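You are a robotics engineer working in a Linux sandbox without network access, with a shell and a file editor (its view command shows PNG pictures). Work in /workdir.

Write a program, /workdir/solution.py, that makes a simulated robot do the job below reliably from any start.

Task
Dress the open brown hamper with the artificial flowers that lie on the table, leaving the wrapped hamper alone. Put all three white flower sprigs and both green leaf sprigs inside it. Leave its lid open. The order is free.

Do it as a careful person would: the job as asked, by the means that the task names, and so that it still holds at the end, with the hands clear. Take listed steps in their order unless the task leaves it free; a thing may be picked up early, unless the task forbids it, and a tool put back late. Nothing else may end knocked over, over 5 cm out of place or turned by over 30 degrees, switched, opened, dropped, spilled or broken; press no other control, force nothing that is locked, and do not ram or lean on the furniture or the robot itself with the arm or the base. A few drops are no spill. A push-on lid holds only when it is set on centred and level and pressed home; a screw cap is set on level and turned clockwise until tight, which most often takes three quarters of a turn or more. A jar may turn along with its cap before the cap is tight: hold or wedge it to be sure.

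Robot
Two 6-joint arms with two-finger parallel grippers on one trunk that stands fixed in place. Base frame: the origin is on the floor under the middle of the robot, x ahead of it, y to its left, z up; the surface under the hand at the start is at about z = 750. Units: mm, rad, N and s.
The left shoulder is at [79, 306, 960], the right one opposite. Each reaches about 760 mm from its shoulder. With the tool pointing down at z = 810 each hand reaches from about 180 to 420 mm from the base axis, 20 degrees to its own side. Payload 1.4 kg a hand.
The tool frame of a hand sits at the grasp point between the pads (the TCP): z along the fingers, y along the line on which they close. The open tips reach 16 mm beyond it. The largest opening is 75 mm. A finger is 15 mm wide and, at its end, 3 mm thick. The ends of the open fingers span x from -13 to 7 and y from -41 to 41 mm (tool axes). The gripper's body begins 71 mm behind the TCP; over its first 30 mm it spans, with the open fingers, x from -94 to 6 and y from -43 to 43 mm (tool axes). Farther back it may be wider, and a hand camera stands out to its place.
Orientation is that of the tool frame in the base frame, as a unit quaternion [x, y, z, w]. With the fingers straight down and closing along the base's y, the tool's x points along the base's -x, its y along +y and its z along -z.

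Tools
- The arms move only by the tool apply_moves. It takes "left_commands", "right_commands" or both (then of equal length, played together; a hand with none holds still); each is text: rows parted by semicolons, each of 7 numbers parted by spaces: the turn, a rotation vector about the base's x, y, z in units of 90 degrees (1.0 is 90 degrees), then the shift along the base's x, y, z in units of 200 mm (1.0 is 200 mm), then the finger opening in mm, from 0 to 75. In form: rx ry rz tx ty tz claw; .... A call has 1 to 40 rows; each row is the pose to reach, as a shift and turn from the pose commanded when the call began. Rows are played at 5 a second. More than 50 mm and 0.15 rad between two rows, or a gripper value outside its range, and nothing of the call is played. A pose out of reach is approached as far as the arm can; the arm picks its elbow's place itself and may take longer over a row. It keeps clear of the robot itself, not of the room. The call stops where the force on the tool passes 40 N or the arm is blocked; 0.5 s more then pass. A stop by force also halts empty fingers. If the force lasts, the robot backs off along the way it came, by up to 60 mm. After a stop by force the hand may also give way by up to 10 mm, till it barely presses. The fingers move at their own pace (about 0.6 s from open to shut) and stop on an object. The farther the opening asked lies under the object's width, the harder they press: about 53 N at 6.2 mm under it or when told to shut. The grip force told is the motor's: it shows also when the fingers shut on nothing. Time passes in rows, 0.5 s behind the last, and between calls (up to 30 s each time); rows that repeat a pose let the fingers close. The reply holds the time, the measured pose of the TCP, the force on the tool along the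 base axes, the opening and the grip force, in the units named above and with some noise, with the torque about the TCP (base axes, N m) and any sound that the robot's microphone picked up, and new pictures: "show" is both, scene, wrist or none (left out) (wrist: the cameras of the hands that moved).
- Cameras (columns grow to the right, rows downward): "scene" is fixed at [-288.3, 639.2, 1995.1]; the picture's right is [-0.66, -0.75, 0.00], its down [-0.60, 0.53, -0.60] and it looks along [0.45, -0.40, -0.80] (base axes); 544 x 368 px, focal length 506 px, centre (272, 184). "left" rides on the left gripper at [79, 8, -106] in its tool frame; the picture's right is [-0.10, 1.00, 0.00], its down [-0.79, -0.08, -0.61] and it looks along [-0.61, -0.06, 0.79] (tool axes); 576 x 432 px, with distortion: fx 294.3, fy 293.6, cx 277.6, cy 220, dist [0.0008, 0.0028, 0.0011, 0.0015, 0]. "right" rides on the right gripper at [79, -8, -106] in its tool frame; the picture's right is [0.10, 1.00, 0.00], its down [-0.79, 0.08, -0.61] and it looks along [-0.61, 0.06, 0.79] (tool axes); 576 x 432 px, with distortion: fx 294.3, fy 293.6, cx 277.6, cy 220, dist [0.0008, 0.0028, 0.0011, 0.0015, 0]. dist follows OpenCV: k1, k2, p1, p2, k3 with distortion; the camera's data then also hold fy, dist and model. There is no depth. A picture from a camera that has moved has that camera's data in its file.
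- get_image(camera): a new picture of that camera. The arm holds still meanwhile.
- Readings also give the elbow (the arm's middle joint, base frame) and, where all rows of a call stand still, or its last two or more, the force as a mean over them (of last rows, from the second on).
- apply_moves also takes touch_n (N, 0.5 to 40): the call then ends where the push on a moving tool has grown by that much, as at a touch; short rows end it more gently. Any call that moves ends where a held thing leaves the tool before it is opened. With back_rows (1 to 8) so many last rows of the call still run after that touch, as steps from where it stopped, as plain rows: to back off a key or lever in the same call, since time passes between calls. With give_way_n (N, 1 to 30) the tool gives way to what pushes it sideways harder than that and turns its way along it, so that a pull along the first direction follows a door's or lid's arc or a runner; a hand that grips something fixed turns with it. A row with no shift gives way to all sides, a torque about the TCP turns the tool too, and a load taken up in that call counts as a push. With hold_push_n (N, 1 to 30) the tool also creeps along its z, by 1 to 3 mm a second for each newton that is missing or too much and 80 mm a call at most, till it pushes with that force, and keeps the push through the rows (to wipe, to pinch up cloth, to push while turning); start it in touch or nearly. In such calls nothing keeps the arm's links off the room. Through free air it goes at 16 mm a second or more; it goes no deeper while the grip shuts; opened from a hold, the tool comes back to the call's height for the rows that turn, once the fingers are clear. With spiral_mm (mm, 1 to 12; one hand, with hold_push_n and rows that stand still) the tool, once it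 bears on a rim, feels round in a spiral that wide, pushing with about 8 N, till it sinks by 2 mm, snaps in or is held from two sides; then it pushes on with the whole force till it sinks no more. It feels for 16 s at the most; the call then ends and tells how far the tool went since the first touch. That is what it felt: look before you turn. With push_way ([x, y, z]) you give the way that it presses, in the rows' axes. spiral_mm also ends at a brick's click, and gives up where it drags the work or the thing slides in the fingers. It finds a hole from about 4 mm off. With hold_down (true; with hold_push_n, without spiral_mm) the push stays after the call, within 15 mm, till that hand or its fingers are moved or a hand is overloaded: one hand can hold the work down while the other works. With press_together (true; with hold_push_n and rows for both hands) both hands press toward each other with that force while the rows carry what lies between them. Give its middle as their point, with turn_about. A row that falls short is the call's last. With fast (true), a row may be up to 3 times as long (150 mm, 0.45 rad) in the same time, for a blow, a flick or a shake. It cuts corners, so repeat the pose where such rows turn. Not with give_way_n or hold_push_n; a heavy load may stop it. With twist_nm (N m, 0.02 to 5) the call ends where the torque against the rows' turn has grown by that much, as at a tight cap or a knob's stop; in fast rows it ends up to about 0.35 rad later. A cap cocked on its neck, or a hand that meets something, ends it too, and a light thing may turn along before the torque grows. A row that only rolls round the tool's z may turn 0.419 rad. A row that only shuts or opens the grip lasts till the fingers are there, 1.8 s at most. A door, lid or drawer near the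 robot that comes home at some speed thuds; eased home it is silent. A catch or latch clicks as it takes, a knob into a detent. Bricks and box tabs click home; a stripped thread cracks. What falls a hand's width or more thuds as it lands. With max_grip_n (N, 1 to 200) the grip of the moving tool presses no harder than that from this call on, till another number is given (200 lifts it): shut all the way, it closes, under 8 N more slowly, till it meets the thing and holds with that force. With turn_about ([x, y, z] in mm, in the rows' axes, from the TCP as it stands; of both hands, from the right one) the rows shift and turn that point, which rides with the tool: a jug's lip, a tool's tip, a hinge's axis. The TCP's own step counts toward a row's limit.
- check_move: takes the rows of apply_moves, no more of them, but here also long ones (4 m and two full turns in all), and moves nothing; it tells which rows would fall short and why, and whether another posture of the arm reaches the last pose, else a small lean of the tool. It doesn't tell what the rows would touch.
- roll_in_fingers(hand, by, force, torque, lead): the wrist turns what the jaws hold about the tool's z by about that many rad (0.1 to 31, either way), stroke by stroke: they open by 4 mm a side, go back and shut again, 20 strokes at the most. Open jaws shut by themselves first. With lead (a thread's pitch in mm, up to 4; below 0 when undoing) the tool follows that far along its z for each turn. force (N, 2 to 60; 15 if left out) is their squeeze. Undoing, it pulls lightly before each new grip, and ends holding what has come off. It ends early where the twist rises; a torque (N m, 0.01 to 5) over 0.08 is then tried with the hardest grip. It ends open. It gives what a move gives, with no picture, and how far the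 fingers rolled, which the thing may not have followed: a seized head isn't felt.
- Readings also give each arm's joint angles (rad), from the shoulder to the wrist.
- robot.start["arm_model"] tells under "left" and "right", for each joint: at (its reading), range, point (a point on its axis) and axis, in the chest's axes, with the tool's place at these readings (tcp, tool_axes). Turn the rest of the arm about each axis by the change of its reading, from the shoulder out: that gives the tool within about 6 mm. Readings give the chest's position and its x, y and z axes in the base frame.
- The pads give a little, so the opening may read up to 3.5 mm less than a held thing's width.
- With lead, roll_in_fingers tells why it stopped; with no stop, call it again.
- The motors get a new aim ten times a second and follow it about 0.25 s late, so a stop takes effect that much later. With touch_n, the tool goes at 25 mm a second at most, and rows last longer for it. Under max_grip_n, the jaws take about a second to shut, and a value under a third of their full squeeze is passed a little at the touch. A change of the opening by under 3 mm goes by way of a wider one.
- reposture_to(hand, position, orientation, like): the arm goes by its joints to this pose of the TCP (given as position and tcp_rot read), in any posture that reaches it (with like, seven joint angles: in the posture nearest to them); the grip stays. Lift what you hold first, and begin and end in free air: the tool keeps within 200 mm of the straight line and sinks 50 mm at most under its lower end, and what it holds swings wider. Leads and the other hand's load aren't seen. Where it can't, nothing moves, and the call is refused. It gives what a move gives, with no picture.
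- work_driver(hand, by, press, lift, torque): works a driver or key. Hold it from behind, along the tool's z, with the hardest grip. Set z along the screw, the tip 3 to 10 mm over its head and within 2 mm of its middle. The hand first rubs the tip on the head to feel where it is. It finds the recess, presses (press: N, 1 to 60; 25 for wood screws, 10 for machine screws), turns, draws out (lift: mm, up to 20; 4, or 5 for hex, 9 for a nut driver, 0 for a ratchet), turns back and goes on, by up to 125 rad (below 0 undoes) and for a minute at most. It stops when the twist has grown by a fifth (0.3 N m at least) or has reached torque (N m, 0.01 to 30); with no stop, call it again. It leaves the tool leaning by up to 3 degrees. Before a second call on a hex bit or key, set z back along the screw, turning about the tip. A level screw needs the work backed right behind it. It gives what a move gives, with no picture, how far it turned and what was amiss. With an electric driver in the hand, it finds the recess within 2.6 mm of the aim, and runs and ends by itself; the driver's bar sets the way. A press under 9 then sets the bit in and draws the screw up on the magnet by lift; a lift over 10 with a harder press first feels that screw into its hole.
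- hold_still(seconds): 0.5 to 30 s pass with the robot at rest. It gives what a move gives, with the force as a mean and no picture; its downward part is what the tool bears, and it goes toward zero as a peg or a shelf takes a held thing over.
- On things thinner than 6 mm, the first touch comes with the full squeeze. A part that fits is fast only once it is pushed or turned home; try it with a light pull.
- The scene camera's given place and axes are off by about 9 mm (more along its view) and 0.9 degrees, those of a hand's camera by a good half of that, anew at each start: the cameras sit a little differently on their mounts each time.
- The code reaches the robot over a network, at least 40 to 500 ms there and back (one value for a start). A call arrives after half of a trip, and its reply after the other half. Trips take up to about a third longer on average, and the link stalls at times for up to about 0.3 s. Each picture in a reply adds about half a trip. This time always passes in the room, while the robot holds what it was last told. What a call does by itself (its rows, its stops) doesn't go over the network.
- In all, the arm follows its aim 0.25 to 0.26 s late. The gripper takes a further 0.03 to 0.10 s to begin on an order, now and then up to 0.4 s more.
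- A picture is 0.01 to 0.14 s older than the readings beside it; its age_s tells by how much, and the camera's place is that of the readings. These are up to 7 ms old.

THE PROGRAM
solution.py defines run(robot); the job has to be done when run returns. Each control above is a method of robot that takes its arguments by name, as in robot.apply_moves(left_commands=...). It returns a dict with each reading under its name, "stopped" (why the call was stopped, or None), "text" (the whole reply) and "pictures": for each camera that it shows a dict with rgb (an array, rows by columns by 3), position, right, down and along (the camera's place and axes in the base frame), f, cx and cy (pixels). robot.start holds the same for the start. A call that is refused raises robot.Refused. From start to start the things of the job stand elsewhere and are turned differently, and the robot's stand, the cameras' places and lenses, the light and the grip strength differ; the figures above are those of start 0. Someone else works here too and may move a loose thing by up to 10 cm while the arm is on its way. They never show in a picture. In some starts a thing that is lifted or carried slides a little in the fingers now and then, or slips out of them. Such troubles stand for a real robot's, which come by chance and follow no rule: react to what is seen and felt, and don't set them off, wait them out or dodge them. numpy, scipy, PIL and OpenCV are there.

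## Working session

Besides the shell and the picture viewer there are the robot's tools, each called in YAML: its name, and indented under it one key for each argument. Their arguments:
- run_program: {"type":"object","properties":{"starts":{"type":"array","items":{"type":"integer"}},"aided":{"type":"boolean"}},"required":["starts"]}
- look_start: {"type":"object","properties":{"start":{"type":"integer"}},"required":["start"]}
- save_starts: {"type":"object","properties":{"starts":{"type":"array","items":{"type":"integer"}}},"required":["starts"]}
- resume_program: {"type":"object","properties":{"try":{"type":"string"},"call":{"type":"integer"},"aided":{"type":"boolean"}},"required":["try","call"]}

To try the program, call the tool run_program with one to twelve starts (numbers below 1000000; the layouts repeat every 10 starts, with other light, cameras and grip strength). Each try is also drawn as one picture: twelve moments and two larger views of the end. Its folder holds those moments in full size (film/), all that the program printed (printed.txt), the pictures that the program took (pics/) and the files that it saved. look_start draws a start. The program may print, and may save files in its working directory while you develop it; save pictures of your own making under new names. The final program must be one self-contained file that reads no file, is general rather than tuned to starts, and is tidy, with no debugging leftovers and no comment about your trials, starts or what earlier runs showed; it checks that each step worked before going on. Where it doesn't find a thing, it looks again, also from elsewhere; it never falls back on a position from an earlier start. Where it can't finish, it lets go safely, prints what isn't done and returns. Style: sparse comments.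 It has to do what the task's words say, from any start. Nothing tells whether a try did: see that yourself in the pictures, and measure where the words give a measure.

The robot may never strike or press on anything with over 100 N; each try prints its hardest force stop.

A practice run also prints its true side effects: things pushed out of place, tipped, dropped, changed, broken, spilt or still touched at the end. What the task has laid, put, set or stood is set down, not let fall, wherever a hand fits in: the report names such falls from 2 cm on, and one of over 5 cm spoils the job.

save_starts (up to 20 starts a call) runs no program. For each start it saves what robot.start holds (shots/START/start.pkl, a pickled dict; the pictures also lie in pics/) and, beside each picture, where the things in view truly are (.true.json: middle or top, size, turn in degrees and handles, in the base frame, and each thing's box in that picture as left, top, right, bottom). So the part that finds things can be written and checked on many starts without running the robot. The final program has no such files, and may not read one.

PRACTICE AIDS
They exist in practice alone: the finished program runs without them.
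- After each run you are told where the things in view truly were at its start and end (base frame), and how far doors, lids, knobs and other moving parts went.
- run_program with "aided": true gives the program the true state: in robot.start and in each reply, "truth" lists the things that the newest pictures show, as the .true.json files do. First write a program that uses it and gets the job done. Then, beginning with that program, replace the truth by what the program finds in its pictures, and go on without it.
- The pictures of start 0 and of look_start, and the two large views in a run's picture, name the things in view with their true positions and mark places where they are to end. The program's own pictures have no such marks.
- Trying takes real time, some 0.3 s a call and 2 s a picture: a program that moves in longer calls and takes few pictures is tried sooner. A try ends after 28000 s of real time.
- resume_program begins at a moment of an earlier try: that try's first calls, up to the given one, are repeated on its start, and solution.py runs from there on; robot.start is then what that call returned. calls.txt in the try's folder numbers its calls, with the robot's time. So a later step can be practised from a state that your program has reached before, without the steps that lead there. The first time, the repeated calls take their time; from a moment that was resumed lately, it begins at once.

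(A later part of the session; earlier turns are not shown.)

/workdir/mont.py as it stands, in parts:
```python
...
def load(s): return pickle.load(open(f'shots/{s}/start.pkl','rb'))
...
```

View /workdir/viz/a.png

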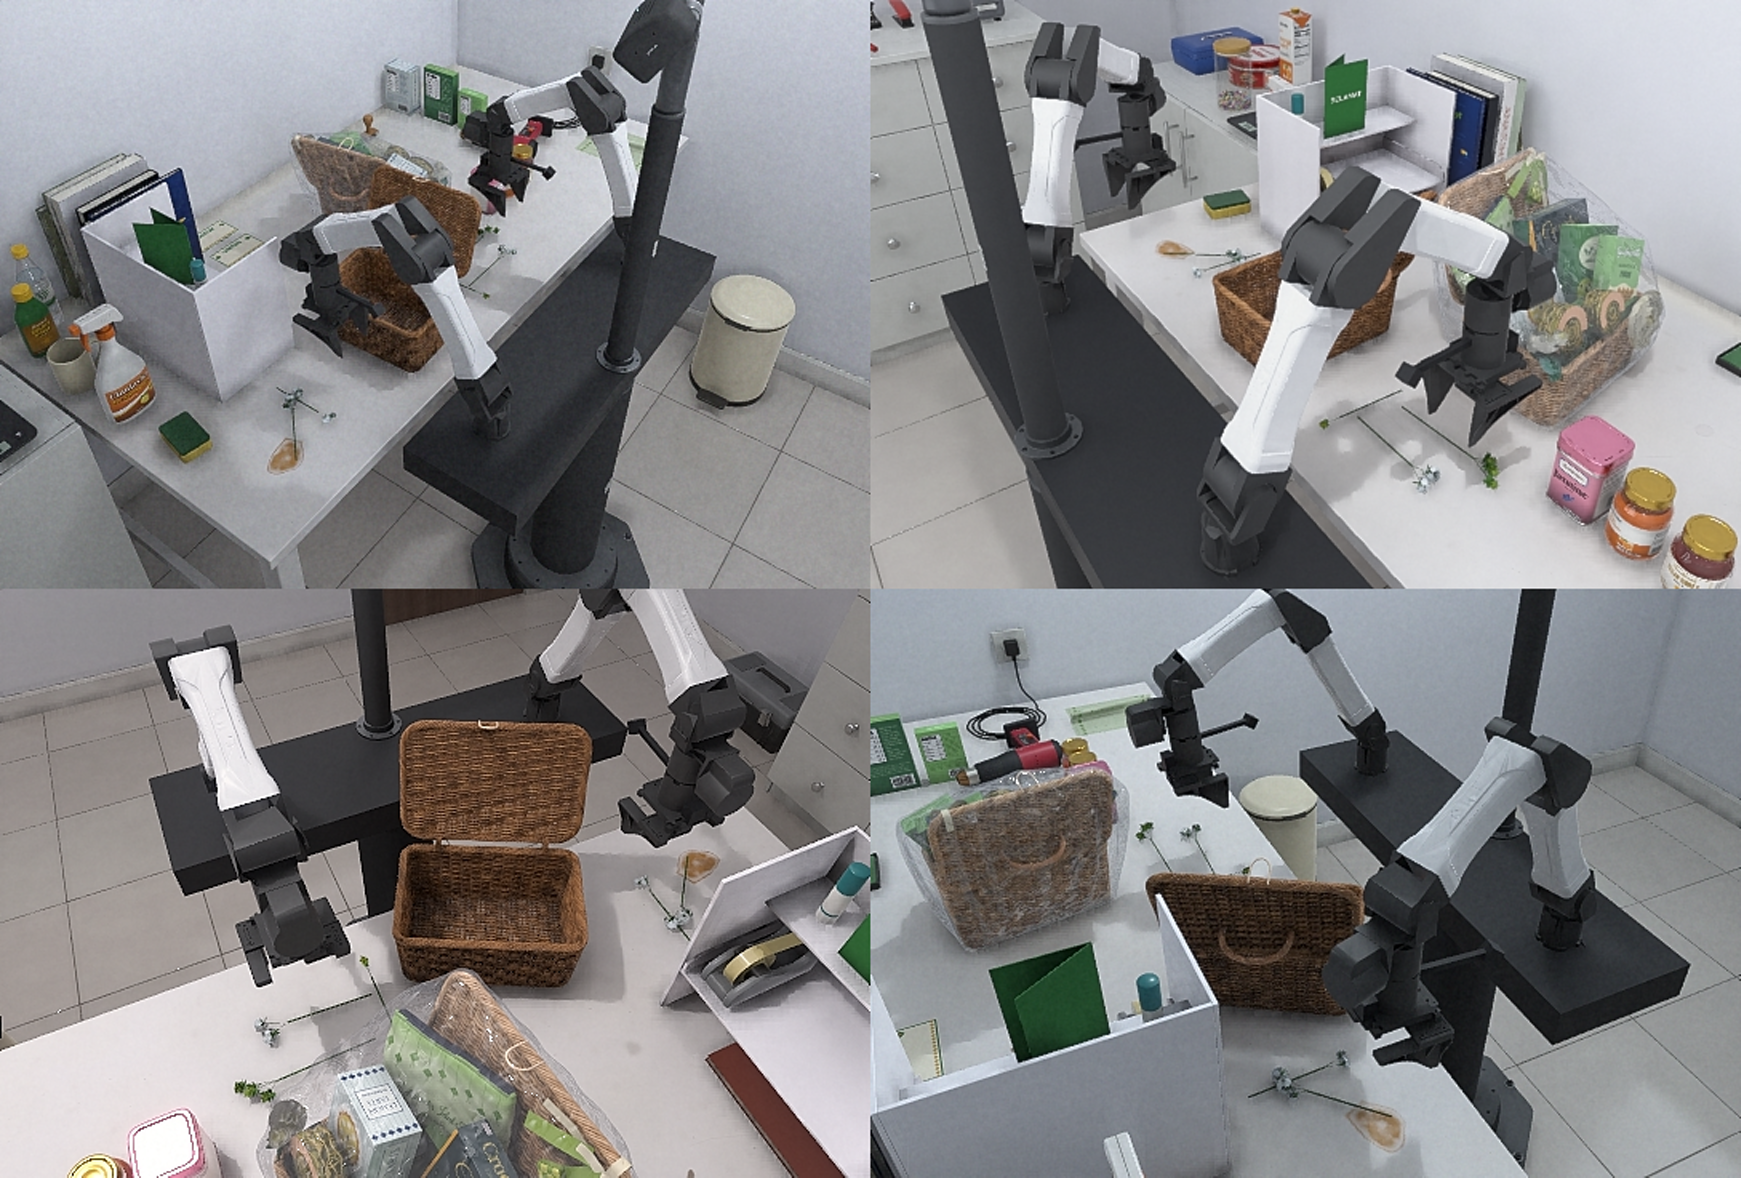

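```bash
cd /workdir && python3 - <<'EOF'
import pickle, numpy as np
from scipy.spatial.transform import Rotation as Rot
np.set_printoptions(precision=2,suppress=True,linewidth=200)
for s in range(20):
  d=pickle.load(open(f'shots/{s}/start.pkl','rb'))
  o=[]
  for h in ('left','right'):
    p=d['pictures'][h];R=Rot.from_quat(d[h+'_tcp_rot']).as_matrix()
    o+=[R.T@(p['position']-d[h+'_position']),R.T@p['along'],p['f'],p['rgb'].shape[:2]]
  p=d['pictures']['scene']
  print(s,*o,p['f'],p.get('dist'))
EOF
mkdir -p dev && cat > dev/kin.py <<'EOF'
import numpy as np
from scipy.spatial.transform import Rotation as Rot

ROOT = {'left': np.array([60., 300., 960.]), 'right': np.array([60., -300., 960.])}
SHOULDER_OUT, UPPER, WRIST = 20., 264., 74.
FORE, FORE_BEND = np.hypot(245., 60.), np.arctan2(60., 245.)
WRIST_IN_TOOL = np.array([-44., 0., -166.3])
Q_LO = np.array([-2.58, -1.535, .035, -1.535, -1.535, -2.059])
Q_HI = np.array([2.58, 2.059, 3.054, 1.535, 1.535, 2.059])


def unit(v):
    return v / np.maximum(np.linalg.norm(v, axis=-1, keepdims=True), 1e-9)


def dot(a, b):
    return (a * b).sum(-1)


def forward(hand, q):
    q = np.asarray(q, float)
    c, s = np.cos(q[..., :1]), np.sin(q[..., :1])
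    o = np.zeros_like(c)
    out, side, up = np.concatenate([c, s, o], -1), np.concatenate([-s, c, o], -1), np.array([0., 0., 1.])
    way = lambda a: np.sin(a) * out + np.cos(a) * up
    a1 = q[..., 1:2]
    a2 = a1 + q[..., 2:3]
    a3 = a2 + q[..., 3:4]
    shoulder = ROOT[hand] + SHOULDER_OUT * out
    elbow = shoulder + UPPER * way(a1)
    knuckle = elbow + FORE * way(a2 - FORE_BEND)
    wrist = knuckle + WRIST * way(a3)
    axis = way(a3 - np.pi / 2)
    z = np.cos(q[..., 4:5]) * way(a3) + np.sin(q[..., 4:5]) * side
    y0 = np.cross(z, -axis)
    x = -np.cos(q[..., 5:6]) * axis + np.sin(q[..., 5:6]) * y0
    R = np.stack([x, np.cross(z, x), z], -1)
    return dict(p=wrist - R @ WRIST_IN_TOOL, R=R, shoulder=shoulder, elbow=elbow, knuckle=knuckle,
                wrist=wrist, axis=axis, side=side, fore=way(a2))


def inverse(hand, p, R):
    w = p + R @ WRIST_IN_TOOL - ROOT[hand]
    q1 = np.arctan2(w[..., 1], w[..., 0])
    o = np.zeros_like(q1)
    out, side = np.stack([np.cos(q1), np.sin(q1), o], -1), np.stack([-np.sin(q1), np.cos(q1), o], -1)
    x, z = R[..., 0], R[..., 2]
    q5 = np.arcsin(np.clip(dot(z, side), -1, 1))
    a3 = np.arctan2(dot(z, out), z[..., 2]) % (2 * np.pi)
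    axis = -np.cos(a3)[..., None] * out + np.sin(a3)[..., None] * np.array([0., 0., 1.])
    q6 = np.arctan2(dot(x, np.cross(z, -axis)), -dot(x, axis))
    r, h = dot(w, out) - SHOULDER_OUT - WRIST * np.sin(a3), w[..., 2] - WRIST * np.cos(a3)
    c = (r * r + h * h - UPPER ** 2 - FORE ** 2) / (2 * UPPER * FORE)
    bend = np.arccos(np.clip(c, -1, 1))
    q2 = np.arctan2(r, h) - np.arctan2(FORE * np.sin(bend), UPPER + FORE * np.cos(bend))
    q3 = bend + FORE_BEND
    q = np.stack([q1, q2, q3, a3 - q2 - q3, q5, q6], -1)
    room = np.minimum(np.minimum(q - Q_LO, Q_HI - q).min(-1), np.where(c < 1, bend - .3, -c))
    return q, room


def tool_axes(yaw, pitch=0., roll=0.):
    e = np.stack(np.broadcast_arrays(yaw, roll, pitch), -1).astype(float)
    return Rot.from_euler('ZXY', e.reshape(-1, 3) * [1, 1, -1]).as_matrix().reshape(e.shape[:-1] + (3, 3)) * [-1, 1, -1]
EOF
cd dev && python3 - <<'EOF'
from kin import *
import pickle
np.set_printoptions(precision=3,suppress=True,linewidth=200)
for s in (0,1,5):
  d=pickle.load(open(f'../shots/{s}/start.pkl','rb'))
  for h in ('left','right'):
    p=np.array(d[h+'_position']);R=Rot.from_quat(d[h+'_tcp_rot']).as_matrix()
    q,room=inverse(h,p,R);f=forward(h,q)
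    print(q,room,d[h+'_joint angles'],f['p']-p,abs(f['R']-R).max(),f['elbow'],d[h+'_elbow'])
q=np.random.uniform(-.5,.5,(1000,6))+[0,.5,1.6,.8,0,0]
f=forward('left',q);print(abs(inverse('left',f['p'],f['R'])[0]-q).max())
print(tool_axes(0,.3,0),tool_axes(0,0,.3))
for pitch in (0,.17,.35,.52):
  print('pitch',pitch)
  for z in (765,800,850,900,950,1000,1050,1100):
    r=np.arange(100,800,5.);P=np.stack([60+r,300+0*r,z+0*r],-1)
    ok=inverse('left',P,tool_axes(0*r,pitch))[1]>.03
    print(' ',z,(r[ok].min(),r[ok].max()) if ok.any() else None,end='')
  print()
EOF
```

```text
0 [  78.85    7.82 -106.4 ] [-0.61 -0.06  0.79] 294.3 (432, 576) [  79.63   -8.05 -107.36] [-0.61  0.06  0.79] 294.3 (432, 576) 505.5 None
1 [  78.96    7.3  -106.27] [-0.61 -0.06  0.79] 294.3 (432, 576) [  79.57   -7.76 -107.47] [-0.61  0.06  0.79] 294.3 (432, 576) 505.5 None
2 [  78.96    8.36 -106.21] [-0.61 -0.06  0.79] 294.3 (432, 576) [  79.07   -7.73 -107.49] [-0.61  0.06  0.79] 294.3 (432, 576) 505.5 None
3 [  79.62    8.32 -106.19] [-0.61 -0.06  0.79] 294.3 (432, 576) [  79.31   -7.64 -106.91] [-0.61  0.06  0.79] 294.3 (432, 576) 505.5 None
4 [  79.14    8.4  -105.97] [-0.61 -0.06  0.79] 294.3 (432, 576) [  79.37   -8.18 -107.29] [-0.61  0.06  0.79] 294.3 (432, 576) 504.7 None
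5 [  78.92    8.01 -106.03] [-0.61 -0.06  0.79] 294.3 (432, 576) [  79.48   -7.9  -107.15] [-0.61  0.06  0.79] 294.3 (432, 576) 505.5 None
6 [  79.01    7.35 -106.45] [-0.61 -0.06  0.79] 294.3 (432, 576) [  79.72   -8.21 -107.02] [-0.61  0.06  0.79] 294.3 (432, 576) 398.8 None
7 [  78.53    7.11 -106.27] [-0.61 -0.06  0.79] 294.3 (432, 576) [  79.52   -7.82 -107.23] [-0.61  0.06  0.79] 294.3 (432, 576) 498.5 None
8 [  79.21    7.93 -106.38] [-0.61 -0.06  0.79] 294.3 (432, 576) [  79.27   -7.95 -107.01] [-0.61  0.06  0.79] 294.3 (432, 576) 505.5 None
9 [  79.95    7.82 -106.25] [-0.61 -0.06  0.79] 294.3 (432, 576) [  79.46   -7.8  -107.29] [-0.61  0.06  0.79] 294.3 (432, 576) 505.5 None
10 [  78.77    8.32 -106.13] [-0.61 -0.06  0.79] 294.3 (432, 576) [  79.31   -7.54 -106.95] [-0.61  0.06  0.79] 294.3 (432, 576) 401.4 None
11 [  78.64    7.56 -106.32] [-0.61 -0.06  0.79] 294.3 (432, 576) [  79.57   -8.16 -107.17] [-0.61  0.06  0.79] 294.3 (432, 576) 505.2 None
12 [  79.99    7.52 -106.08] [-0.61 -0.06  0.79] 294.3 (432, 576) [  80.87   -7.71 -105.9 ] [-0.61  0.06  0.79] 294.3 (432, 576) 451.8 None
13 [  79.84    7.57 -106.32] [-0.61 -0.06  0.79] 294.3 (432, 576) [  79.58   -7.82 -107.08] [-0.61  0.06  0.79] 294.3 (432, 576) 505.5 None
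14 [  79.34    7.37 -106.53] [-0.61 -0.06  0.79] 294.3 (432, 576) [  79.89   -7.96 -106.9 ] [-0.61  0.06  0.79] 294.3 (432, 576) 416.0 None
15 [  79.12    7.91 -106.13] [-0.61 -0.06  0.79] 294.3 (432, 576) [  79.28   -8.1  -107.25] [-0.61  0.06  0.79] 294.3 (432, 576) 402.5 None
16 [  79.74    7.67 -106.33] [-0.61 -0.06  0.79] 294.3 (432, 576) [  79.65   -7.1  -107.14] [-0.61  0.06  0.79] 294.3 (432, 576) 383.4 None
17 [  78.86    6.85 -106.42] [-0.61 -0.06  0.79] 294.3 (432, 576) [  79.78   -8.15 -107.65] [-0.61  0.06  0.79] 294.3 (432, 576) 505.5 None
18 [  79.86    8.29 -106.17] [-0.61 -0.06  0.79] 294.3 (432, 576) [  79.39   -7.64 -107.22] [-0.61  0.06  0.79] 294.3 (432, 576) 505.5 None
19 [  79.17    7.02 -106.3 ] [-0.61 -0.06  0.79] 294.3 (432, 576) [  79.55   -7.96 -107.19] [-0.61  0.06  0.79] 294.3 (432, 576) 397.8 None
[0.288 0.452 1.645 1.04  0.007 0.296] 0.49458437590818094 [-0.288, 0.452, 0.0, 1.646, 1.04, 1.58, -0.297] [ 0.  0. -0.] 1.1102230246251565e-16 [ 189.632  338.399 1197.539] [189.9, 338.0, 1198.0]
[-0.006  0.467  1.624  1.042  0.002 -0.004] 0.49263240763825156 [-0.005, 0.466, 0.0, 1.625, 1.04, 1.569, -0.003] [0. 0. 0.] 2.6194324487249787e-16 [ 198.883 -300.807 1195.717] [198.9, -301.0, 1195.9]
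[0.689 0.485 1.595 1.051 0.01  0.685] 0.48380230773616417 [-0.688, 0.485, 0.0, 1.595, 1.052, 1.581, -0.686] [0. 0. 0.] 2.0383000842727483e-16 [ 170.405  390.848 1193.607] [171.1, 391.2, 1194.0]
[-0.004  0.468  1.628  1.042  0.006 -0.004] 0.493090339734894 [-0.003, 0.468, 0.0, 1.627, 1.042, 1.566, -0.003] [-0. -0. -0.] 2.714842239903703e-16 [ 199.06  -300.619 1195.628] [198.9, -301.1, 1196.1]
[0.636 0.49  1.561 1.083 0.001 0.63 ] 0.4521626372331622 [-0.635, 0.489, 0.0, 1.562, 1.08, 1.573, -0.63] [0. 0. 0.] 4.119968255444917e-16 [ 176.022  385.606 1192.968] [176.0, 385.1, 1193.1]
[-0.006  0.468  1.628  1.045 -0.006 -0.004] 0.49001998495970867 [-0.005, 0.468, 0.0, 1.628, 1.045, 1.578, -0.003] [ 0.  0. -0.] 2.220446049250313e-16 [ 199.182 -300.8   1195.566] [198.9, -300.9, 1196.3]
2.6645352591003757e-15
[[-0.955 -0.     0.296]
 [-0.     1.     0.   ]
 [-0.296  0.    -0.955]] [[-1.     0.    -0.   ]
 [-0.     0.955  0.296]
 [-0.     0.296 -0.955]]
pitch 0
  765 (np.float64(100.0), np.float64(480.0))  800 (np.float64(100.0), np.float64(475.0))  850 (np.float64(100.0), np.float64(465.0))  900 (np.float64(100.0), np.float64(450.0))  950 (np.float64(100.0), np.float64(410.0))  1000 (np.float64(110.0), np.float64(340.0))  1050 None  1100 None
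pitch 0.17
  765 (np.float64(100.0), np.float64(520.0))  800 (np.float64(100.0), np.float64(515.0))  850 (np.float64(100.0), np.float64(505.0))  900 (np.float64(100.0), np.float64(490.0))  950 (np.float64(100.0), np.float64(465.0))  1000 (np.float64(100.0), np.float64(425.0))  1050 (np.float64(170.0), np.float64(340.0))  1100 None
pitch 0.35
  765 (np.float64(145.0), np.float64(565.0))  800 (np.float64(110.0), np.float64(560.0))  850 (np.float64(100.0), np.float64(550.0))  900 (np.float64(100.0), np.float64(535.0))  950 (np.float64(100.0), np.float64(510.0))  1000 (np.float64(100.0), np.float64(485.0))  1050 (np.float64(115.0), np.float64(445.0))  1100 (np.float64(210.0), np.float64(345.0))
pitch 0.52
  765 (np.float64(190.0), np.float64(605.0))  800 (np.float64(165.0), np.float64(605.0))  850 (np.float64(100.0), np.float64(595.0))  900 (np.float64(100.0), np.float64(580.0))  950 (np.float64(100.0), np.float64(560.0))  1000 (np.float64(100.0), np.float64(530.0))  1050 (np.float64(100.0), np.float64(495.0))  1100 (np.float64(135.0), np.float64(450.0))
```

```bash
cd /workdir && cat > dev/rec.py <<'EOF'

import pickle, time
class Rec:
    def __init__(s, robot):
        s.r = robot; s.log = [('start', {}, robot.start)]; s.start = robot.start; s.Refused = robot.Refused
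    def __getattr__(s, n):
        f = getattr(s.r, n)
        def g(**k):
            out = f(**k); s.log.append((n, k, out)); return out
        return g
    def save(s):
        pickle.dump(s.log, open('log.pkl', 'wb'))
EOF
cat > dev/ex1.py <<'EOF'

np.set_printoptions(precision=1, suppress=True, linewidth=200)
class A:
    def __init__(s, robot):
        s.robot = robot; s.last = robot.start; s.grip = {'left': 75, 'right': 75}
    def pose(s, h):
        return np.array(s.last[h + '_position']), Rot.from_quat(s.last[h + '_tcp_rot']).as_matrix()
    def go(s, h, p, R=None, grip=None, step=35, hold=1, show='none', **k):
        p0, R0 = s.pose(h)
        R = R0 if R is None else R
        if grip is not None: s.grip[h] = grip
        d = np.array(p) - p0; rv = Rot.from_matrix(R @ R0.T).as_rotvec()
        n = int(max(1, np.ceil(np.linalg.norm(d) / step), np.ceil(np.linalg.norm(rv) / .12)))
        ts = list(np.arange(1, n + 1) / n) + [1] * hold
        rows = ';'.join(' '.join('%.5f' % v for v in [*(rv * t / (np.pi / 2)), *(d * t / 200), s.grip[h]]) for t in ts)
        s.last = s.robot.apply_moves(**{h + '_commands': rows}, show=show, **k)
        p1, R1 = s.pose(h)
        print(h, 't', s.last['time'], 'to', np.array(p), 'err', p1 - p, np.degrees(Rot.from_matrix(R1 @ R.T).as_rotvec()), 'F', s.last[h + '_ft_force'], 'w', s.last[h + '_grip_width'], s.last[h + '_grasp_force'], s.last['stopped'])
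        return s.last

def run(robot):
    import os, sys
    print(os.getcwd(), os.listdir('.'), os.path.exists('/workdir/dev/kin.py'), dir(robot))
    robot = Rec(robot)
    try: main(robot)
    finally: robot.save()

def main(robot):
    a = A(robot)
    T = tool_axes
    a.go('left', [330, 350, 1000], T(0, .15), show='wrist')
    a.go('right', [330, -250, 1000], T(0, .15), show='both')
    a.go('right', [400, -250, 960], T(0, .15), show='wrist')
    a.go('right', [400, -250, 960], T(1.57, 0), show='wrist')
    a.go('right', [300, 0, 980], T(1.57, 0), show='wrist')
    a.go('right', [304, 90, 930], T(1.76, 0), show='both')
    a.go('right', [300, -150, 980], T(1.57, 0))
    a.go('right', [340, -240, 900], T(1.52, 0), show='wrist')
    a.go('right', [340, -240, 850], T(1.52, 0), show='wrist', grip=0, hold=4)
    a.go('right', [340, -240, 800], T(1.52, 0), show='wrist', grip=30)
    r = a.go('right', [340, -240, 750], T(1.52, 0), show='wrist', step=5, touch_n=5)
    print(r['text'])
    r = a.go('right', a.pose('right')[0], grip=0, hold=5, show='both')
    print(r['text'])
    a.go('right', [340, -240, 830], T(1.52, 0), show='wrist')
    a.go('right', [320, -200, 940], T(1.52, 0), show='wrist')
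    a.go('right', [308, 80, 930], T(1.76, 0), show='wrist')
    a.go('right', [308, 80, 860], T(1.76, 0), show='wrist')
    a.go('right', [308, 80, 810], T(1.76, 0), show='wrist')
    r = a.go('right', [308, 80, 755], T(1.76, 0), show='both', step=5, touch_n=5)
    print(r['text'])
    r = a.go('right', a.pose('right')[0], grip=25, hold=3, show='wrist')
    a.go('right', [308, 80, 930], T(1.76, 0), show='wrist')
    a.go('right', [300, -60, 1000], T(1.57, 0), grip=75)
    a.go('right', [330, -60, 1000], T(0, .15), show='wrist')
    a.go('left', [400, 400, 940], T(0, .15), show='wrist')
    a.go('left', [350, 400, 940], T(1.0, 0), show='wrist')
    a.go('left', [350, 400, 940], T(-1.0, 0), show='wrist')
    a.go('left', [330, 200, 1020], T(-1.57, .6), show='both')
EOF
cat dev/kin.py dev/rec.py dev/ex1.py > solution.py
```

```text
(no output)
```

run_program:
  starts: [0]
  aided: true

```text
start 0: the program ran to its end; ended at 53 s after 26 calls; force stops 0; side effects: none; picture: runs/002_start0/film.png
truly, at the start (base frame, mm): white flower sprig middle [378.0, 400.0, 757.0], turned 48.0 degrees; brown hamper middle [304.0, 102.0, 812.0], turned -169.0 degrees; white flower sprig middle [400.0, 352.0, 755.0], turned -90.0 degrees; white flower sprig middle [340.0, -252.0, 757.0], turned -3.0 degrees; leaf sprig middle [356.0, -150.0, 755.0], turned -90.0 degrees; leaf sprig middle [419.0, -289.0, 756.0], turned 4.0 degrees; tea tin lid middle [495.0, -470.0, 857.0], turned -90.0 degrees; large brocade gift tub middle [604.0, -308.0, 900.0], turned 7.0 degrees; lemon tart box middle [603.0, -254.0, 887.0], turned 5.0 degrees; tea tin middle [495.0, -470.0, 806.0], turned -90.0 degrees; sponge middle [520.0, 560.0, 766.0]; prayer mat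 case middle [605.0, -161.0, 954.0], turned 21.0 degrees; glue stick middle [600.0, 390.0, 1009.0], turned -90.0 degrees; lid middle [495.0, -555.0, 849.0], turned -90.0 degrees; orange marmalade jar middle [495.0, -555.0, 801.0], turned -90.0 degrees; small brocade gift tub middle [684.0, -316.0, 908.0], turned 8.0 degrees
truly, at the end (base frame, mm): white flower sprig middle [378.0, 400.0, 757.0], turned 48.0 degrees; brown hamper middle [304.0, 102.0, 812.0], turned -169.0 degrees; white flower sprig middle [400.0, 352.0, 755.0], turned -90.0 degrees; white flower sprig middle [295.0, 65.0, 764.0], turned -6.0 degrees; leaf sprig middle [356.0, -150.0, 755.0], turned -90.0 degrees; leaf sprig middle [419.0, -289.0, 756.0], turned 4.0 degrees; brown hamper lid middle [436.0, 127.0, 971.0], turned to 110.0 degrees (shut 0.0, open 110.0); prayer mat case middle [605.0, -161.0, 954.0], turned 21.0 degrees; glue stick middle [600.0, 390.0, 1009.0], turned -90.0 degrees; packed hamper lid middle [668.0, -110.0, 976.0], turned to 109.5 degrees (shut 0.0, open 110.0); lemon tart box middle [603.0, -254.0, 887.0], turned 5.0 degrees; large brocade gift tub middle [604.0, -308.0, 900.0], turned 7.0 degrees; shrink film middle [676.0, -211.0, 903.0]; greeting card middle [700.0, 391.0, 1035.0], turned 0.0 degrees; cocoa biscuit box middle [731.0, -186.0, 915.0], turned 2.0 degrees; florist foam block middle [681.0, -241.0, 839.0], turned -81.0 degrees
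truly, parts that move: brown hamper lid turns from 0 (shut) to 110 (open) degrees: 110 at the start, 110 to 110 on the way, 110 at the end; packed hamper lid turns from 0 (shut) to 110 (open) degrees: 109.5 at the start, 109.5 to 109.5 on the way, 109.5 at the end; spray bottle trigger turns from 0 (shut) to 20 (open) degrees: -0 at the start, -0 to -0 on the way, -0 at the end
. ] [-0.2  1.2 -0.1] F [0.7, -0.7, -1.6] w 2.7 52.6 None
right t 27.0 to [ 320 -200  940] err [ 1.  -0.7  0.9] [-0.  -0.2 -0.2] F [0.7, -0.6, -1.5] w 2.7 52.6 None
right t 29.5 to [308  80 930] err [10.1  3.3  4.4] [ 3.8 -2.6 -0.4] F [-6.4, -11.5, -4.7] w 2.7 53.3 None
right t 31.0 to [308  80 860] err [-4.2 -8.2  9.2] [-2.4 -0.1  0.4] F [1.7, 2.3, 2.9] w 2.7 52.9 None
right t 32.3 to [308  80 810] err [ -5.5  -1.8 -11.5] [-0.8  1.1  0. ] F [1.2, 3.2, 0.2] w 2.7 53.0 None
right t 33.4 to [308  80 755] err [-5.2 -2.  43.2] [-0.8  1.1 -0. ] F [-0.8, -1.0, 0.2] w 2.7 53.1 stopped in row 2 (right hand): the force on the tool changed by as much as was asked; the commanded pose now lies on the row's line, as far along as the tool got
time: 33.4
left_position: [327.9, 352.6, 997.3]
left_tcp_rot: [0.002, 0.997, 0.003, 0.071]
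left_ft_force: [0.2, 0.2, -0.1]
left_torque: [-0.02, -0.01, 0.02]
left_grip_width: 74.9
left_grasp_force: 0.0
left_joint angles: [-0.176, 0.04, 0.0, 1.702, 1.26, 1.552, -0.18]
left_elbow: [90.0, 305.0, 1224.0]
right_position: [302.8, 78.0, 798.2]
right_tcp_rot: [0.77, -0.637, -0.003, 0.012]
right_ft_force: [-0.8, -1.0, 0.2]
right_torque: [-0.02, -0.05, 0.02]
right_grip_width: 2.7
right_grasp_force: 53.1
right_joint angles: [1.059, 1.009, 0.0, 1.054, 1.103, 1.56, -0.702]
right_elbow: [179.0, -88.0, 1100.8]
right joints allow a turn about the tool's z of: [2.793, -1.222]
chest position: [-0.0, 0.1, 960.0]
chest axes: [[1.0, 0.0, 0.0], [0.0, 1.0, 0.0], [0.0, 0.0, 1.0]]
stopped in row 2 (right hand): the force on the tool changed by as much as was asked; the commanded pose now lies on the row's line, as far along as the tool got
right t 35.2 to [302.8  78.  798.2] err [ 0.   0.3 -0.1] [ 0.1  0.1 -0.1] F [-0.2, 2.3, -0.2] w 24.7 0.0 None
right t 36.7 to [308  80 930] err [ 6.4 15.  -9.8] [ 4.1 -1.6  0.1] F [-0.7, -2.4, -1.8] w 24.7 0.2 None
right t 38.6 to [ 300  -60 1000] err [ -3.  -10.3  -4.8] [-2.1  2.1 -0.3] F [1.7, 3.2, 0.4] w 74.9 0.1 None
right t 42.2 to [ 330  -60 1000] err [-4.5 -1.9  2.8] [0.3 1.9 0.6] F [2.6, 2.5, 1.2] w 74.9 0.1 None
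left t 43.7 to [400 400 940] err [-2.9 -2.6  1.5] [ 0.4  0.3 -0.2] F [-4.3, -2.3, -1.8] w 74.9 0.1 None
left t 46.4 to [350 400 940] err [ 5.8  2.  -3.5] [-0.2 -0.5 -0.4] F [3.5, 1.1, 0.9] w 74.9 0.0 None
left t 50.7 to [350 400 940] err [-1.7  1.   0.5] [-0.1 -0.1  1. ] F [3.7, 2.5, 1.0] w 74.9 0.0 None
left t 53.0 to [ 330  200 1020] err [ 0.1  1.1 -4.1] [0.2 0.7 0.3] F [-2.7, 0.5, -5.0] w 74.9 0.1 None
```

```bash
cd /workdir; ls runs/002_start0 runs/002_start0/pics | head -30; head -c 5000 runs/002_start0/printed.txt | grep -v '^left_\|^right_\|^chest'; cat > dev/sheet.py <<'EOF'
import pickle, sys, numpy as np, cv2
def sheet(ims, path, cols=4, scale=1.0, labels=None):
    out=[]
    for i,im in enumerate(ims):
        im=cv2.resize(np.ascontiguousarray(im),(int(576*scale),int(432*scale)),interpolation=cv2.INTER_AREA)
        if labels is not None: cv2.putText(im,str(labels[i]),(4,16),0,.55,(255,0,0),2)
        out.append(im)
    while len(out)%cols: out.append(out[0]*0)
    cv2.imwrite(path,np.vstack([np.hstack(out[i:i+cols]) for i in range(0,len(out),cols)])[:,:,::-1])
if __name__=='__main__':
    log=pickle.load(open(sys.argv[1],'rb'))
    ims=[];lab=[]
    for i,(n,k,r) in enumerate(log):
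        for c,p in (r.get('pictures') or {}).items():
            if i: ims.append(p['rgb']);lab.append(f'{i}{c[0]}')
    a,b=int(sys.argv[2]),int(sys.argv[3])
    print(len(ims))
    sheet(ims[a:b],'/workdir/viz/a.png',cols=4,scale=float(sys.argv[4]) if len(sys.argv)>4 else .8,labels=lab[a:b])
EOF
python3 dev/sheet.py runs/002_start0/log.pkl 0 16
```

```text
runs/002_start0:
calls.txt
film
film.png
log.pkl
pics
printed.txt
solution.py

runs/002_start0/pics:
000_left.json
000_left.png
000_right.json
000_right.png
000_scene.json
000_scene.png
001_left.json
001_left.png
002_right.json
002_right.png
002_scene.json
002_scene.png
003_right.json
003_right.png
004_right.json
004_right.png
006_right.json
006_right.png
007_right.json
007_right.png
/workdir/runs/002_start0 ['.link', 'solution.py', 'printed.txt', 'pics'] True ['Refused', '__class__', '__delattr__', '__dict__', '__dir__', '__doc__', '__eq__', '__firstlineno__', '__format__', '__ge__', '__getattr__', '__getattribute__', '__getstate__', '__gt__', '__hash__', '__init__', '__init_subclass__', '__le__', '__lt__', '__module__', '__ne__', '__new__', '__reduce__', '__reduce_ex__', '__repr__', '__setattr__', '__sizeof__', '__static_attributes__', '__str__', '__subclasshook__', '__weakref__', '_answer', '_n', 'start']
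left t 1.6 to [ 330  350 1000] err [-2.5  2.3 -3.8] [ 0.2  0.7 -0.2] F [-0.6, 0.2, -1.8] w 74.9 0.1 None
right t 3.5 to [ 330 -250 1000] err [ 2.2 -1.9 -2.3] [ 0.5  0.1 -0.1] F [1.7, -1.1, -0.8] w 74.9 0.1 None
right t 5.1 to [ 400 -250  960] err [-4.7  3.9  2.3] [ 0.1 -0.2  0.2] F [-5.4, -0.7, -1.5] w 74.9 0.0 None
right t 8.8 to [ 400 -250  960] err [ 3.5 -2.  -3.4] [ 0.2 -0.  -0.6] F [3.1, -0.7, -0.6] w 74.9 0.1 None
right t 11.3 to [300   0 980] err [-0.7  3.2  3.3] [ 0.9 -0.6  0.5] F [0.5, -1.1, -0.5] w 74.9 0.0 None
right t 12.4 to [304  90 930] err [  3.7 -32.4  22.2] [ 2.3 -1.7 -4.8] F [1.7, 1.4, -1.0] w 74.9 0.1 None
right t 14.5 to [ 300 -150  980] err [-6.4 -7.9 -1.4] [-2.4  1.9  0.4] F [3.0, 2.6, 1.8] w 74.9 0.0 None
right t 16.2 to [ 340 -240  900] err [ 1.1 -1.9  6.8] [-0.4 -1.3  0.2] F [-1.2, 0.0, 1.3] w 74.9 0.1 None
right t 18.1 to [ 340 -240  850] err [ 1.8  1.3 -0.9] [ 0.1  0.2 -0. ] F [0.4, 0.7, 2.0] w 0.0 39.0 None
right t 19.4 to [ 340 -240  800] err [ 1.2  1.3 -0.5] [ 0.1  0.1 -0. ] F [0.4, 1.3, 2.4] w 30.0 0.1 None
right t 21.8 to [ 340 -240  750] err [-1.9 -0.7 16.9] [-0.1  0.2 -0. ] F [1.2, 0.9, 0.2] w 30.0 0.2 stopped in row 9 (right hand): the force on the tool changed by as much as was asked; the commanded pose now lies on the row's line, as far along as the tool got
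time: 21.8
right joints allow a turn about the tool's z of: [3.491, -0.873]
stopped in row 9 (right hand): the force on the tool changed by as much as was asked; the commanded pose now lies on the row's line, as far along as the tool got
right t 23.9 to [ 338.1 -240.7  766.9] err [-0.9 -0.7 -0.5] [0.2 0.2 0.1] F [1.6, 1.9, 1.1] w 2.7 53.5 None
time: 23.9
right joints allow a turn about the tool's z of: [3.491, -0.873]
right t 25.3 to [ 340 -240  830] err [-4.5 -1.4 -5. ] [-0.2  1.2 -0.1] F [0.7, -0.7, -1.6] w 2.7 52.6 None
right t 27.0 to [ 320 -200  940] err [ 1.  -0.7  0.9] [-0.  -0.2 -0.2] F [0.7, -0.6, -1.5] w 2.7 52.6 None
right t 29.5 to [308  80 930] err [10.1  3.3  4.4] [ 3.8 -2.6 -0.4] F [-6.4, -11.5, -4.7] w 2.7 53.3 None
right t 31.0 to [308  80 860] err [-4.2 -8.2  9.2] [-2.4 -0.1  0.4] F [1.7, 2.3, 2.9] w 2.7 52.9 None
right t 32.3 to [308  80 810] err [ -5.5  -1.8 -11.5] [-0.8  1.1  0. ] F [1.2, 3.2, 0.2] w 2.7 53.0 None
right t 33.4 to [308  80 755] err [-5.2 -2.  43.2] [-0.8  1.1 -0. ] F [-0.8, -1.0, 0.2] w 2.7 53.1 stopped in row 2 (right hand): the force on the tool changed by as much as was asked; the commanded pose now lies on the row's line, as far along as the tool got
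time: 33.4
29
```

View /workdir/viz/a.png

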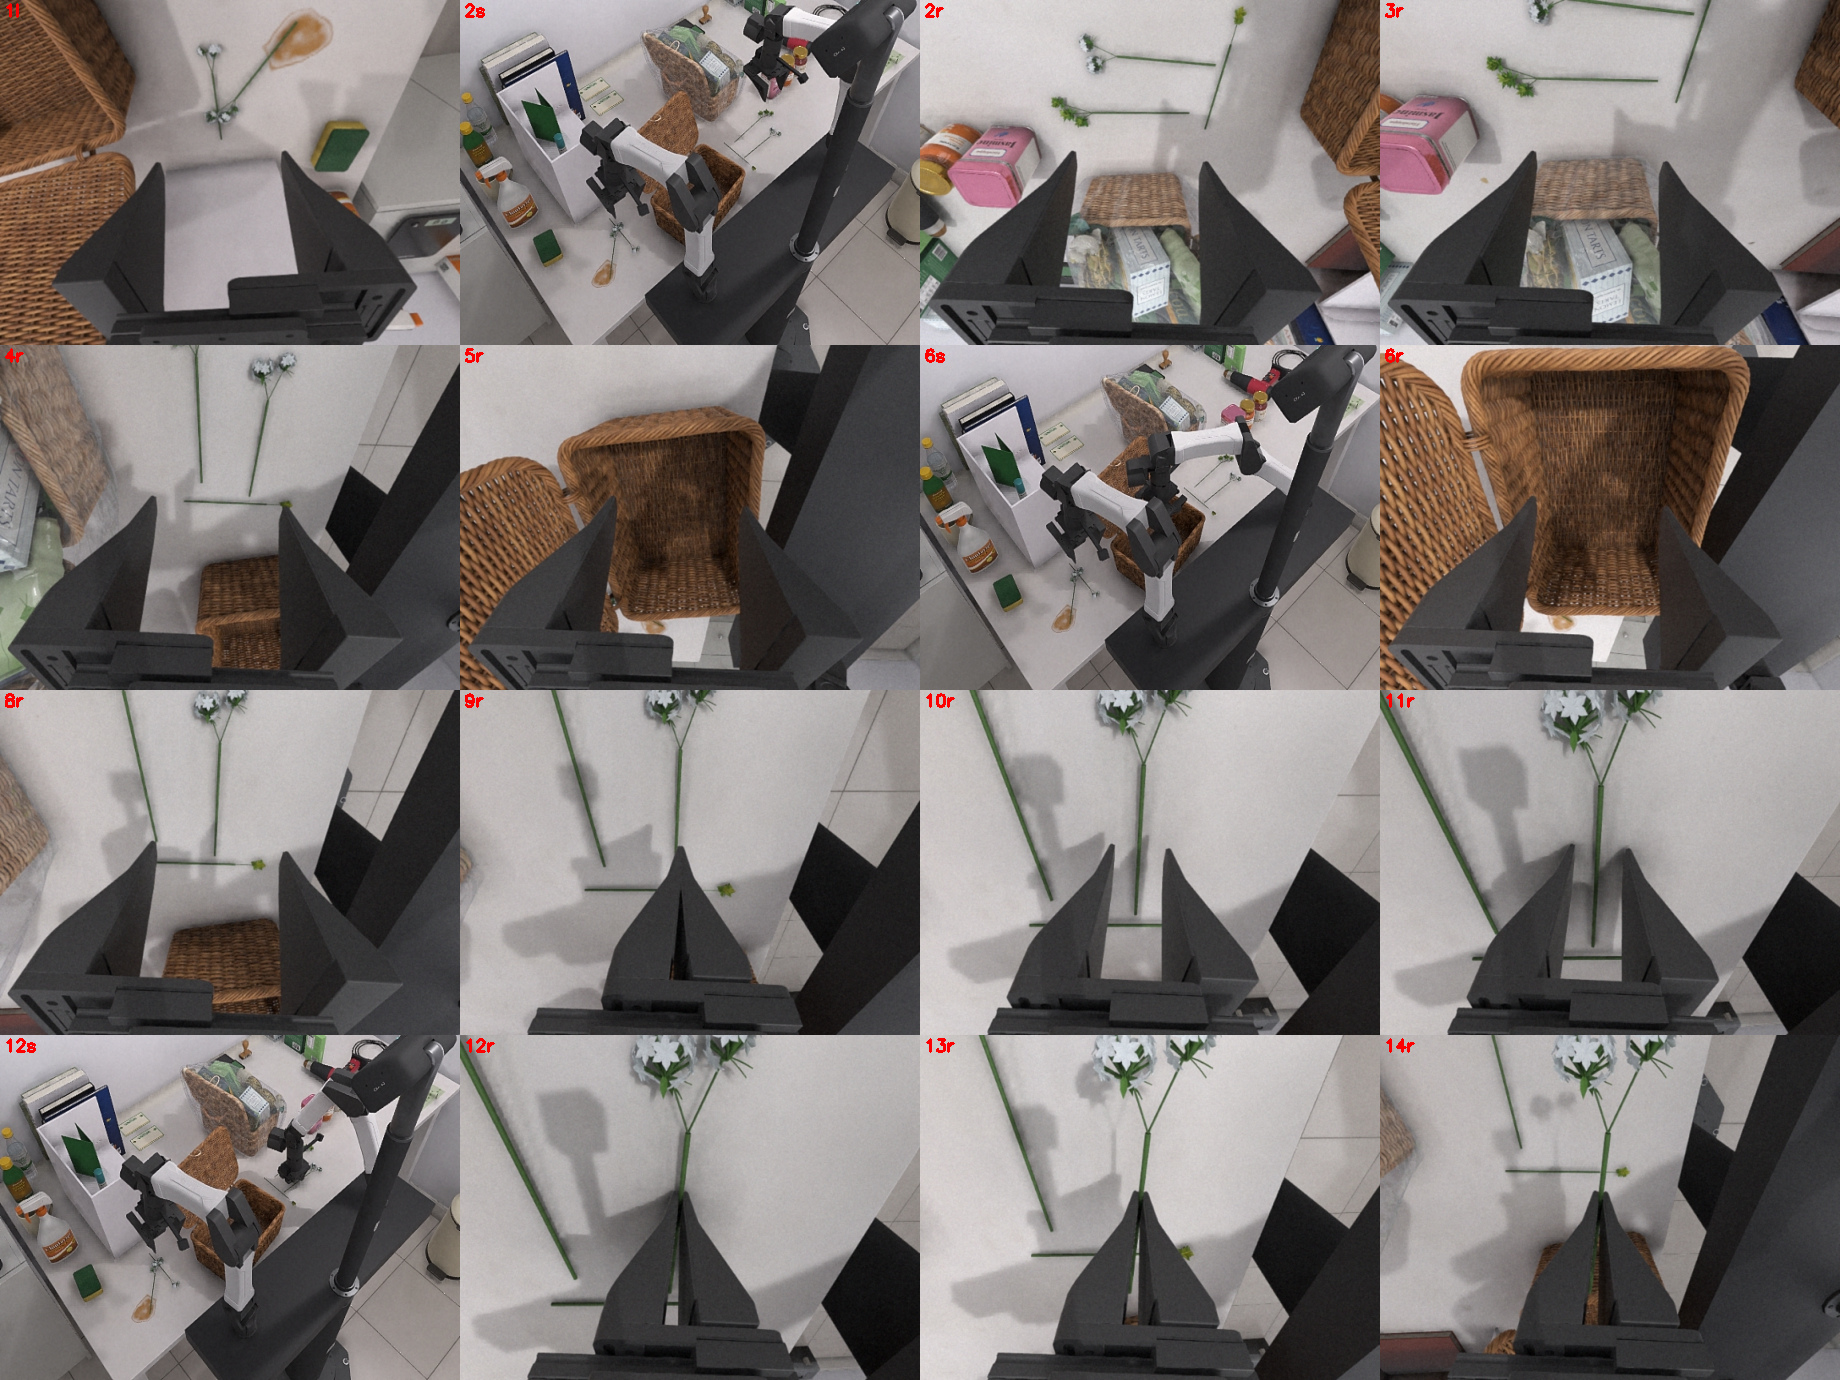

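```bash
cd /workdir && python3 dev/sheet.py runs/002_start0/log.pkl 16 28 0.8; cat runs/002_start0/calls.txt | cut -c1-150 | head -30
```

```text
29
1 1.6 s apply_moves
2 3.5 s apply_moves
3 5.1 s apply_moves
4 8.8 s apply_moves
5 11.3 s apply_moves
6 12.4 s apply_moves
7 14.5 s apply_moves
8 16.2 s apply_moves
9 18.1 s apply_moves
10 19.4 s apply_moves
11 21.8 s apply_moves
12 23.9 s apply_moves
13 25.3 s apply_moves
14 27.0 s apply_moves
15 29.5 s apply_moves
16 31.0 s apply_moves
17 32.3 s apply_moves
18 33.4 s apply_moves
19 35.2 s apply_moves
20 36.7 s apply_moves
21 38.6 s apply_moves
22 42.2 s apply_moves
23 43.7 s apply_moves
24 46.4 s apply_moves
25 50.7 s apply_moves
26 53.0 s apply_moves
```

View /workdir/viz/a.png

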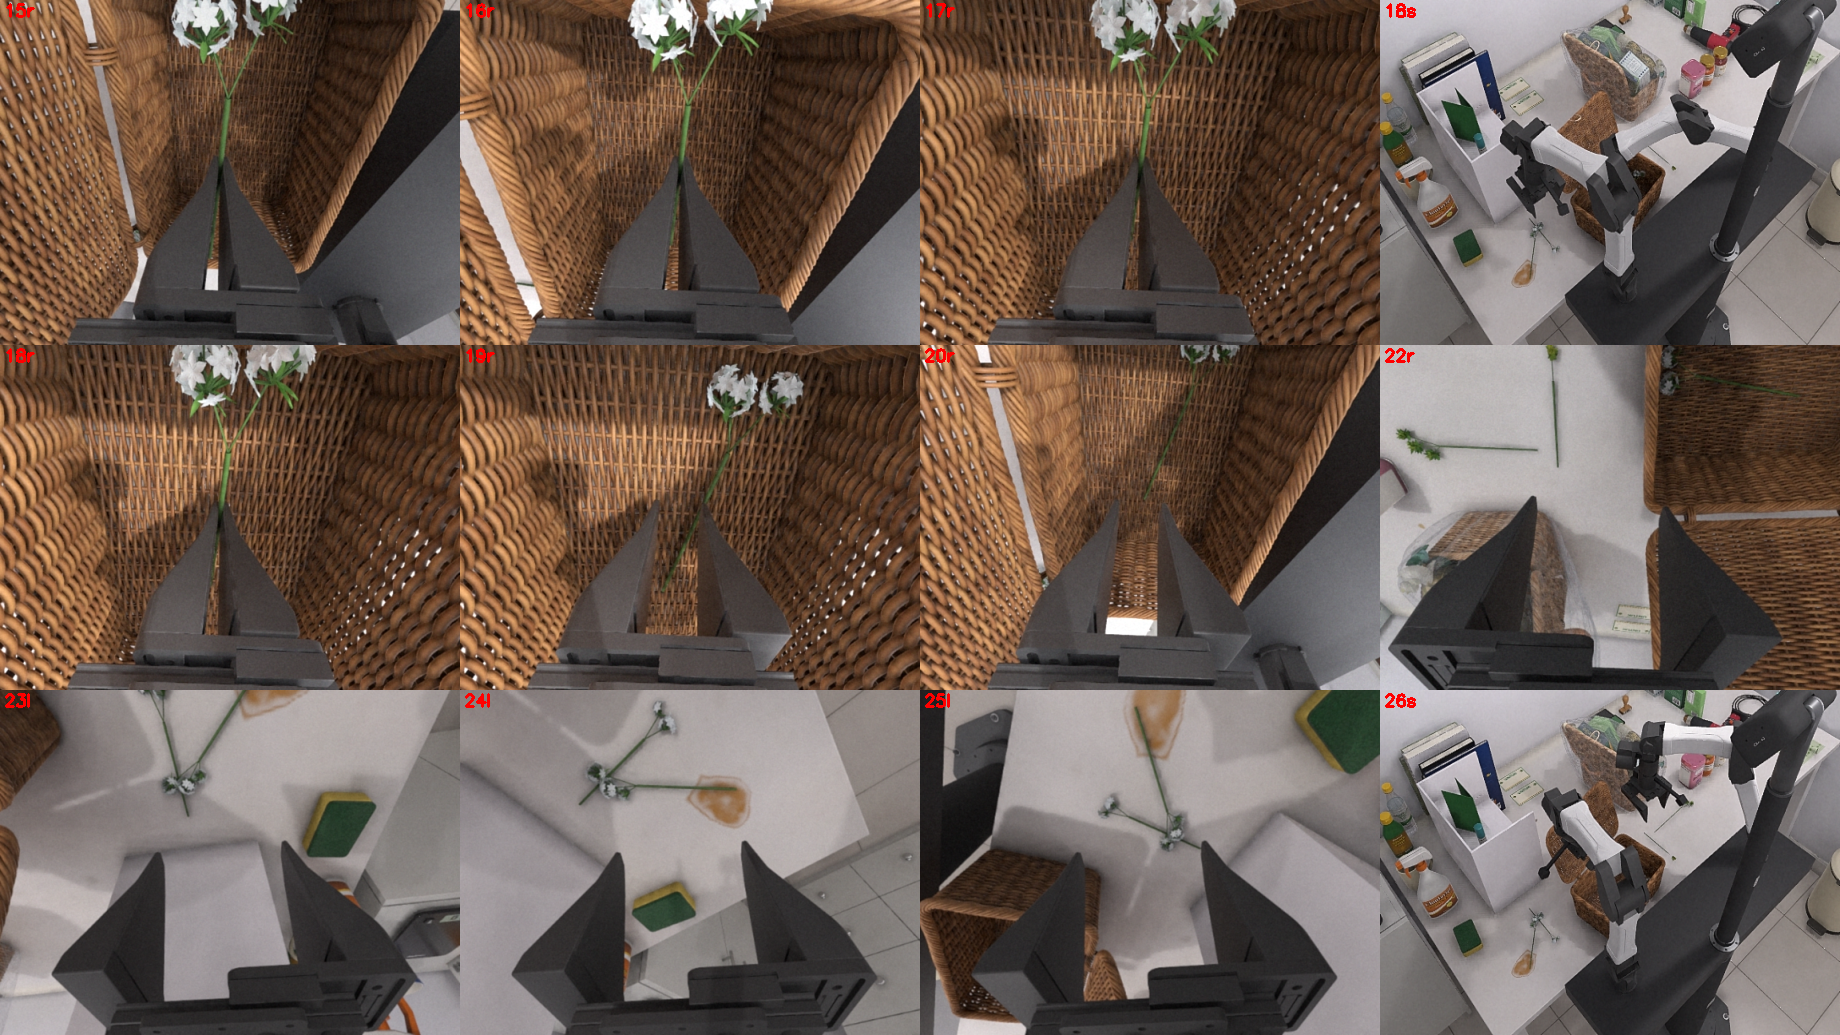

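```bash
cd /workdir && python3 - <<'EOF'
s=open('dev/ex1.py').read()
s=s[:s.index('def main')].replace("    print(os.getcwd(), os.listdir('.'), os.path.exists('/workdir/dev/kin.py'), dir(robot))\n","")
open('dev/exbase.py','w').write(s)
EOF
cat > dev/ex2.py <<'EOF'
def main(robot):
    a = A(robot)
    T = tool_axes
    t0 = time.time()
    a.go('left', [250, 350, 1000], T(0, .15))
    a.go('left', [230, 200, 1060], T(-1.57, 1.25))
    a.go('right', [230, -200, 950], T(0, 0))
    a.go('right', [200, -30, 930], T(0, 0), grip=20)
    print('real', time.time() - t0)
    robot.get_image(camera='left')
    print('real', time.time() - t0)
    a.go('right', [225, -70, 930], T(1.57, 0))
    robot.get_image(camera='left')
    a.go('right', [225, -70, 930], T(1.57, 0), grip=75, hold=3)
    robot.get_image(camera='left')
    r = robot.get_image(camera='scene')
    print(r.keys())
    a.go('left', [250, 350, 1000], T(0, .15))
    a.go('right', [400, -330, 900], T(0, 0), grip=24)
    a.go('right', [400, -330, 800], T(0, 0))
    a.go('right', [400, -330, 778], T(0, 0))
    def rel(dz, n=2, **k):
        rows = ';'.join('0 0 0 0 0 %.4f 24' % (dz * min(1, (i + 1) / n) / 200) for i in range(n + k.pop('hold', 2)))
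        a.last = r = robot.apply_moves(right_commands=rows, show='none', **k)
        print('rel', dz, k, r['time'], r['right_position'], r['right_ft_force'], r['stopped'])
    for i in range(10): rel(-3)
    for i in range(4): rel(3)
    rel(30)
    for tn in (3, 5, 8):
        rel(-50, 10, touch_n=tn, hold=0)
        rel(-5)
        rel(35)
    rel(-20)
    rel(0, 6, hold_push_n=4)
    rel(0, 6, hold_push_n=4)
    rel(0, 2)
    rel(60, 3)
    print('real', time.time() - t0)
    a.go('right', [420, -250, 1000], T(0, .2), show='wrist', grip=75)
    a.go('right', [400, -100, 1000], T(.9, .2), show='wrist')
    a.go('right', [300, -250, 1000], T(0, .15))
    a.go('left', [420, 380, 1000], T(0, .2), show='wrist', grip=75)
    a.go('left', [380, 300, 1000], T(-.9, .2), show='wrist')
    a.go('left', [300, 130, 1020], T(-.5, .3), show='wrist')
EOF
cat dev/kin.py dev/rec.py dev/exbase.py dev/ex2.py > solution.py
```

```text
(no output)
```

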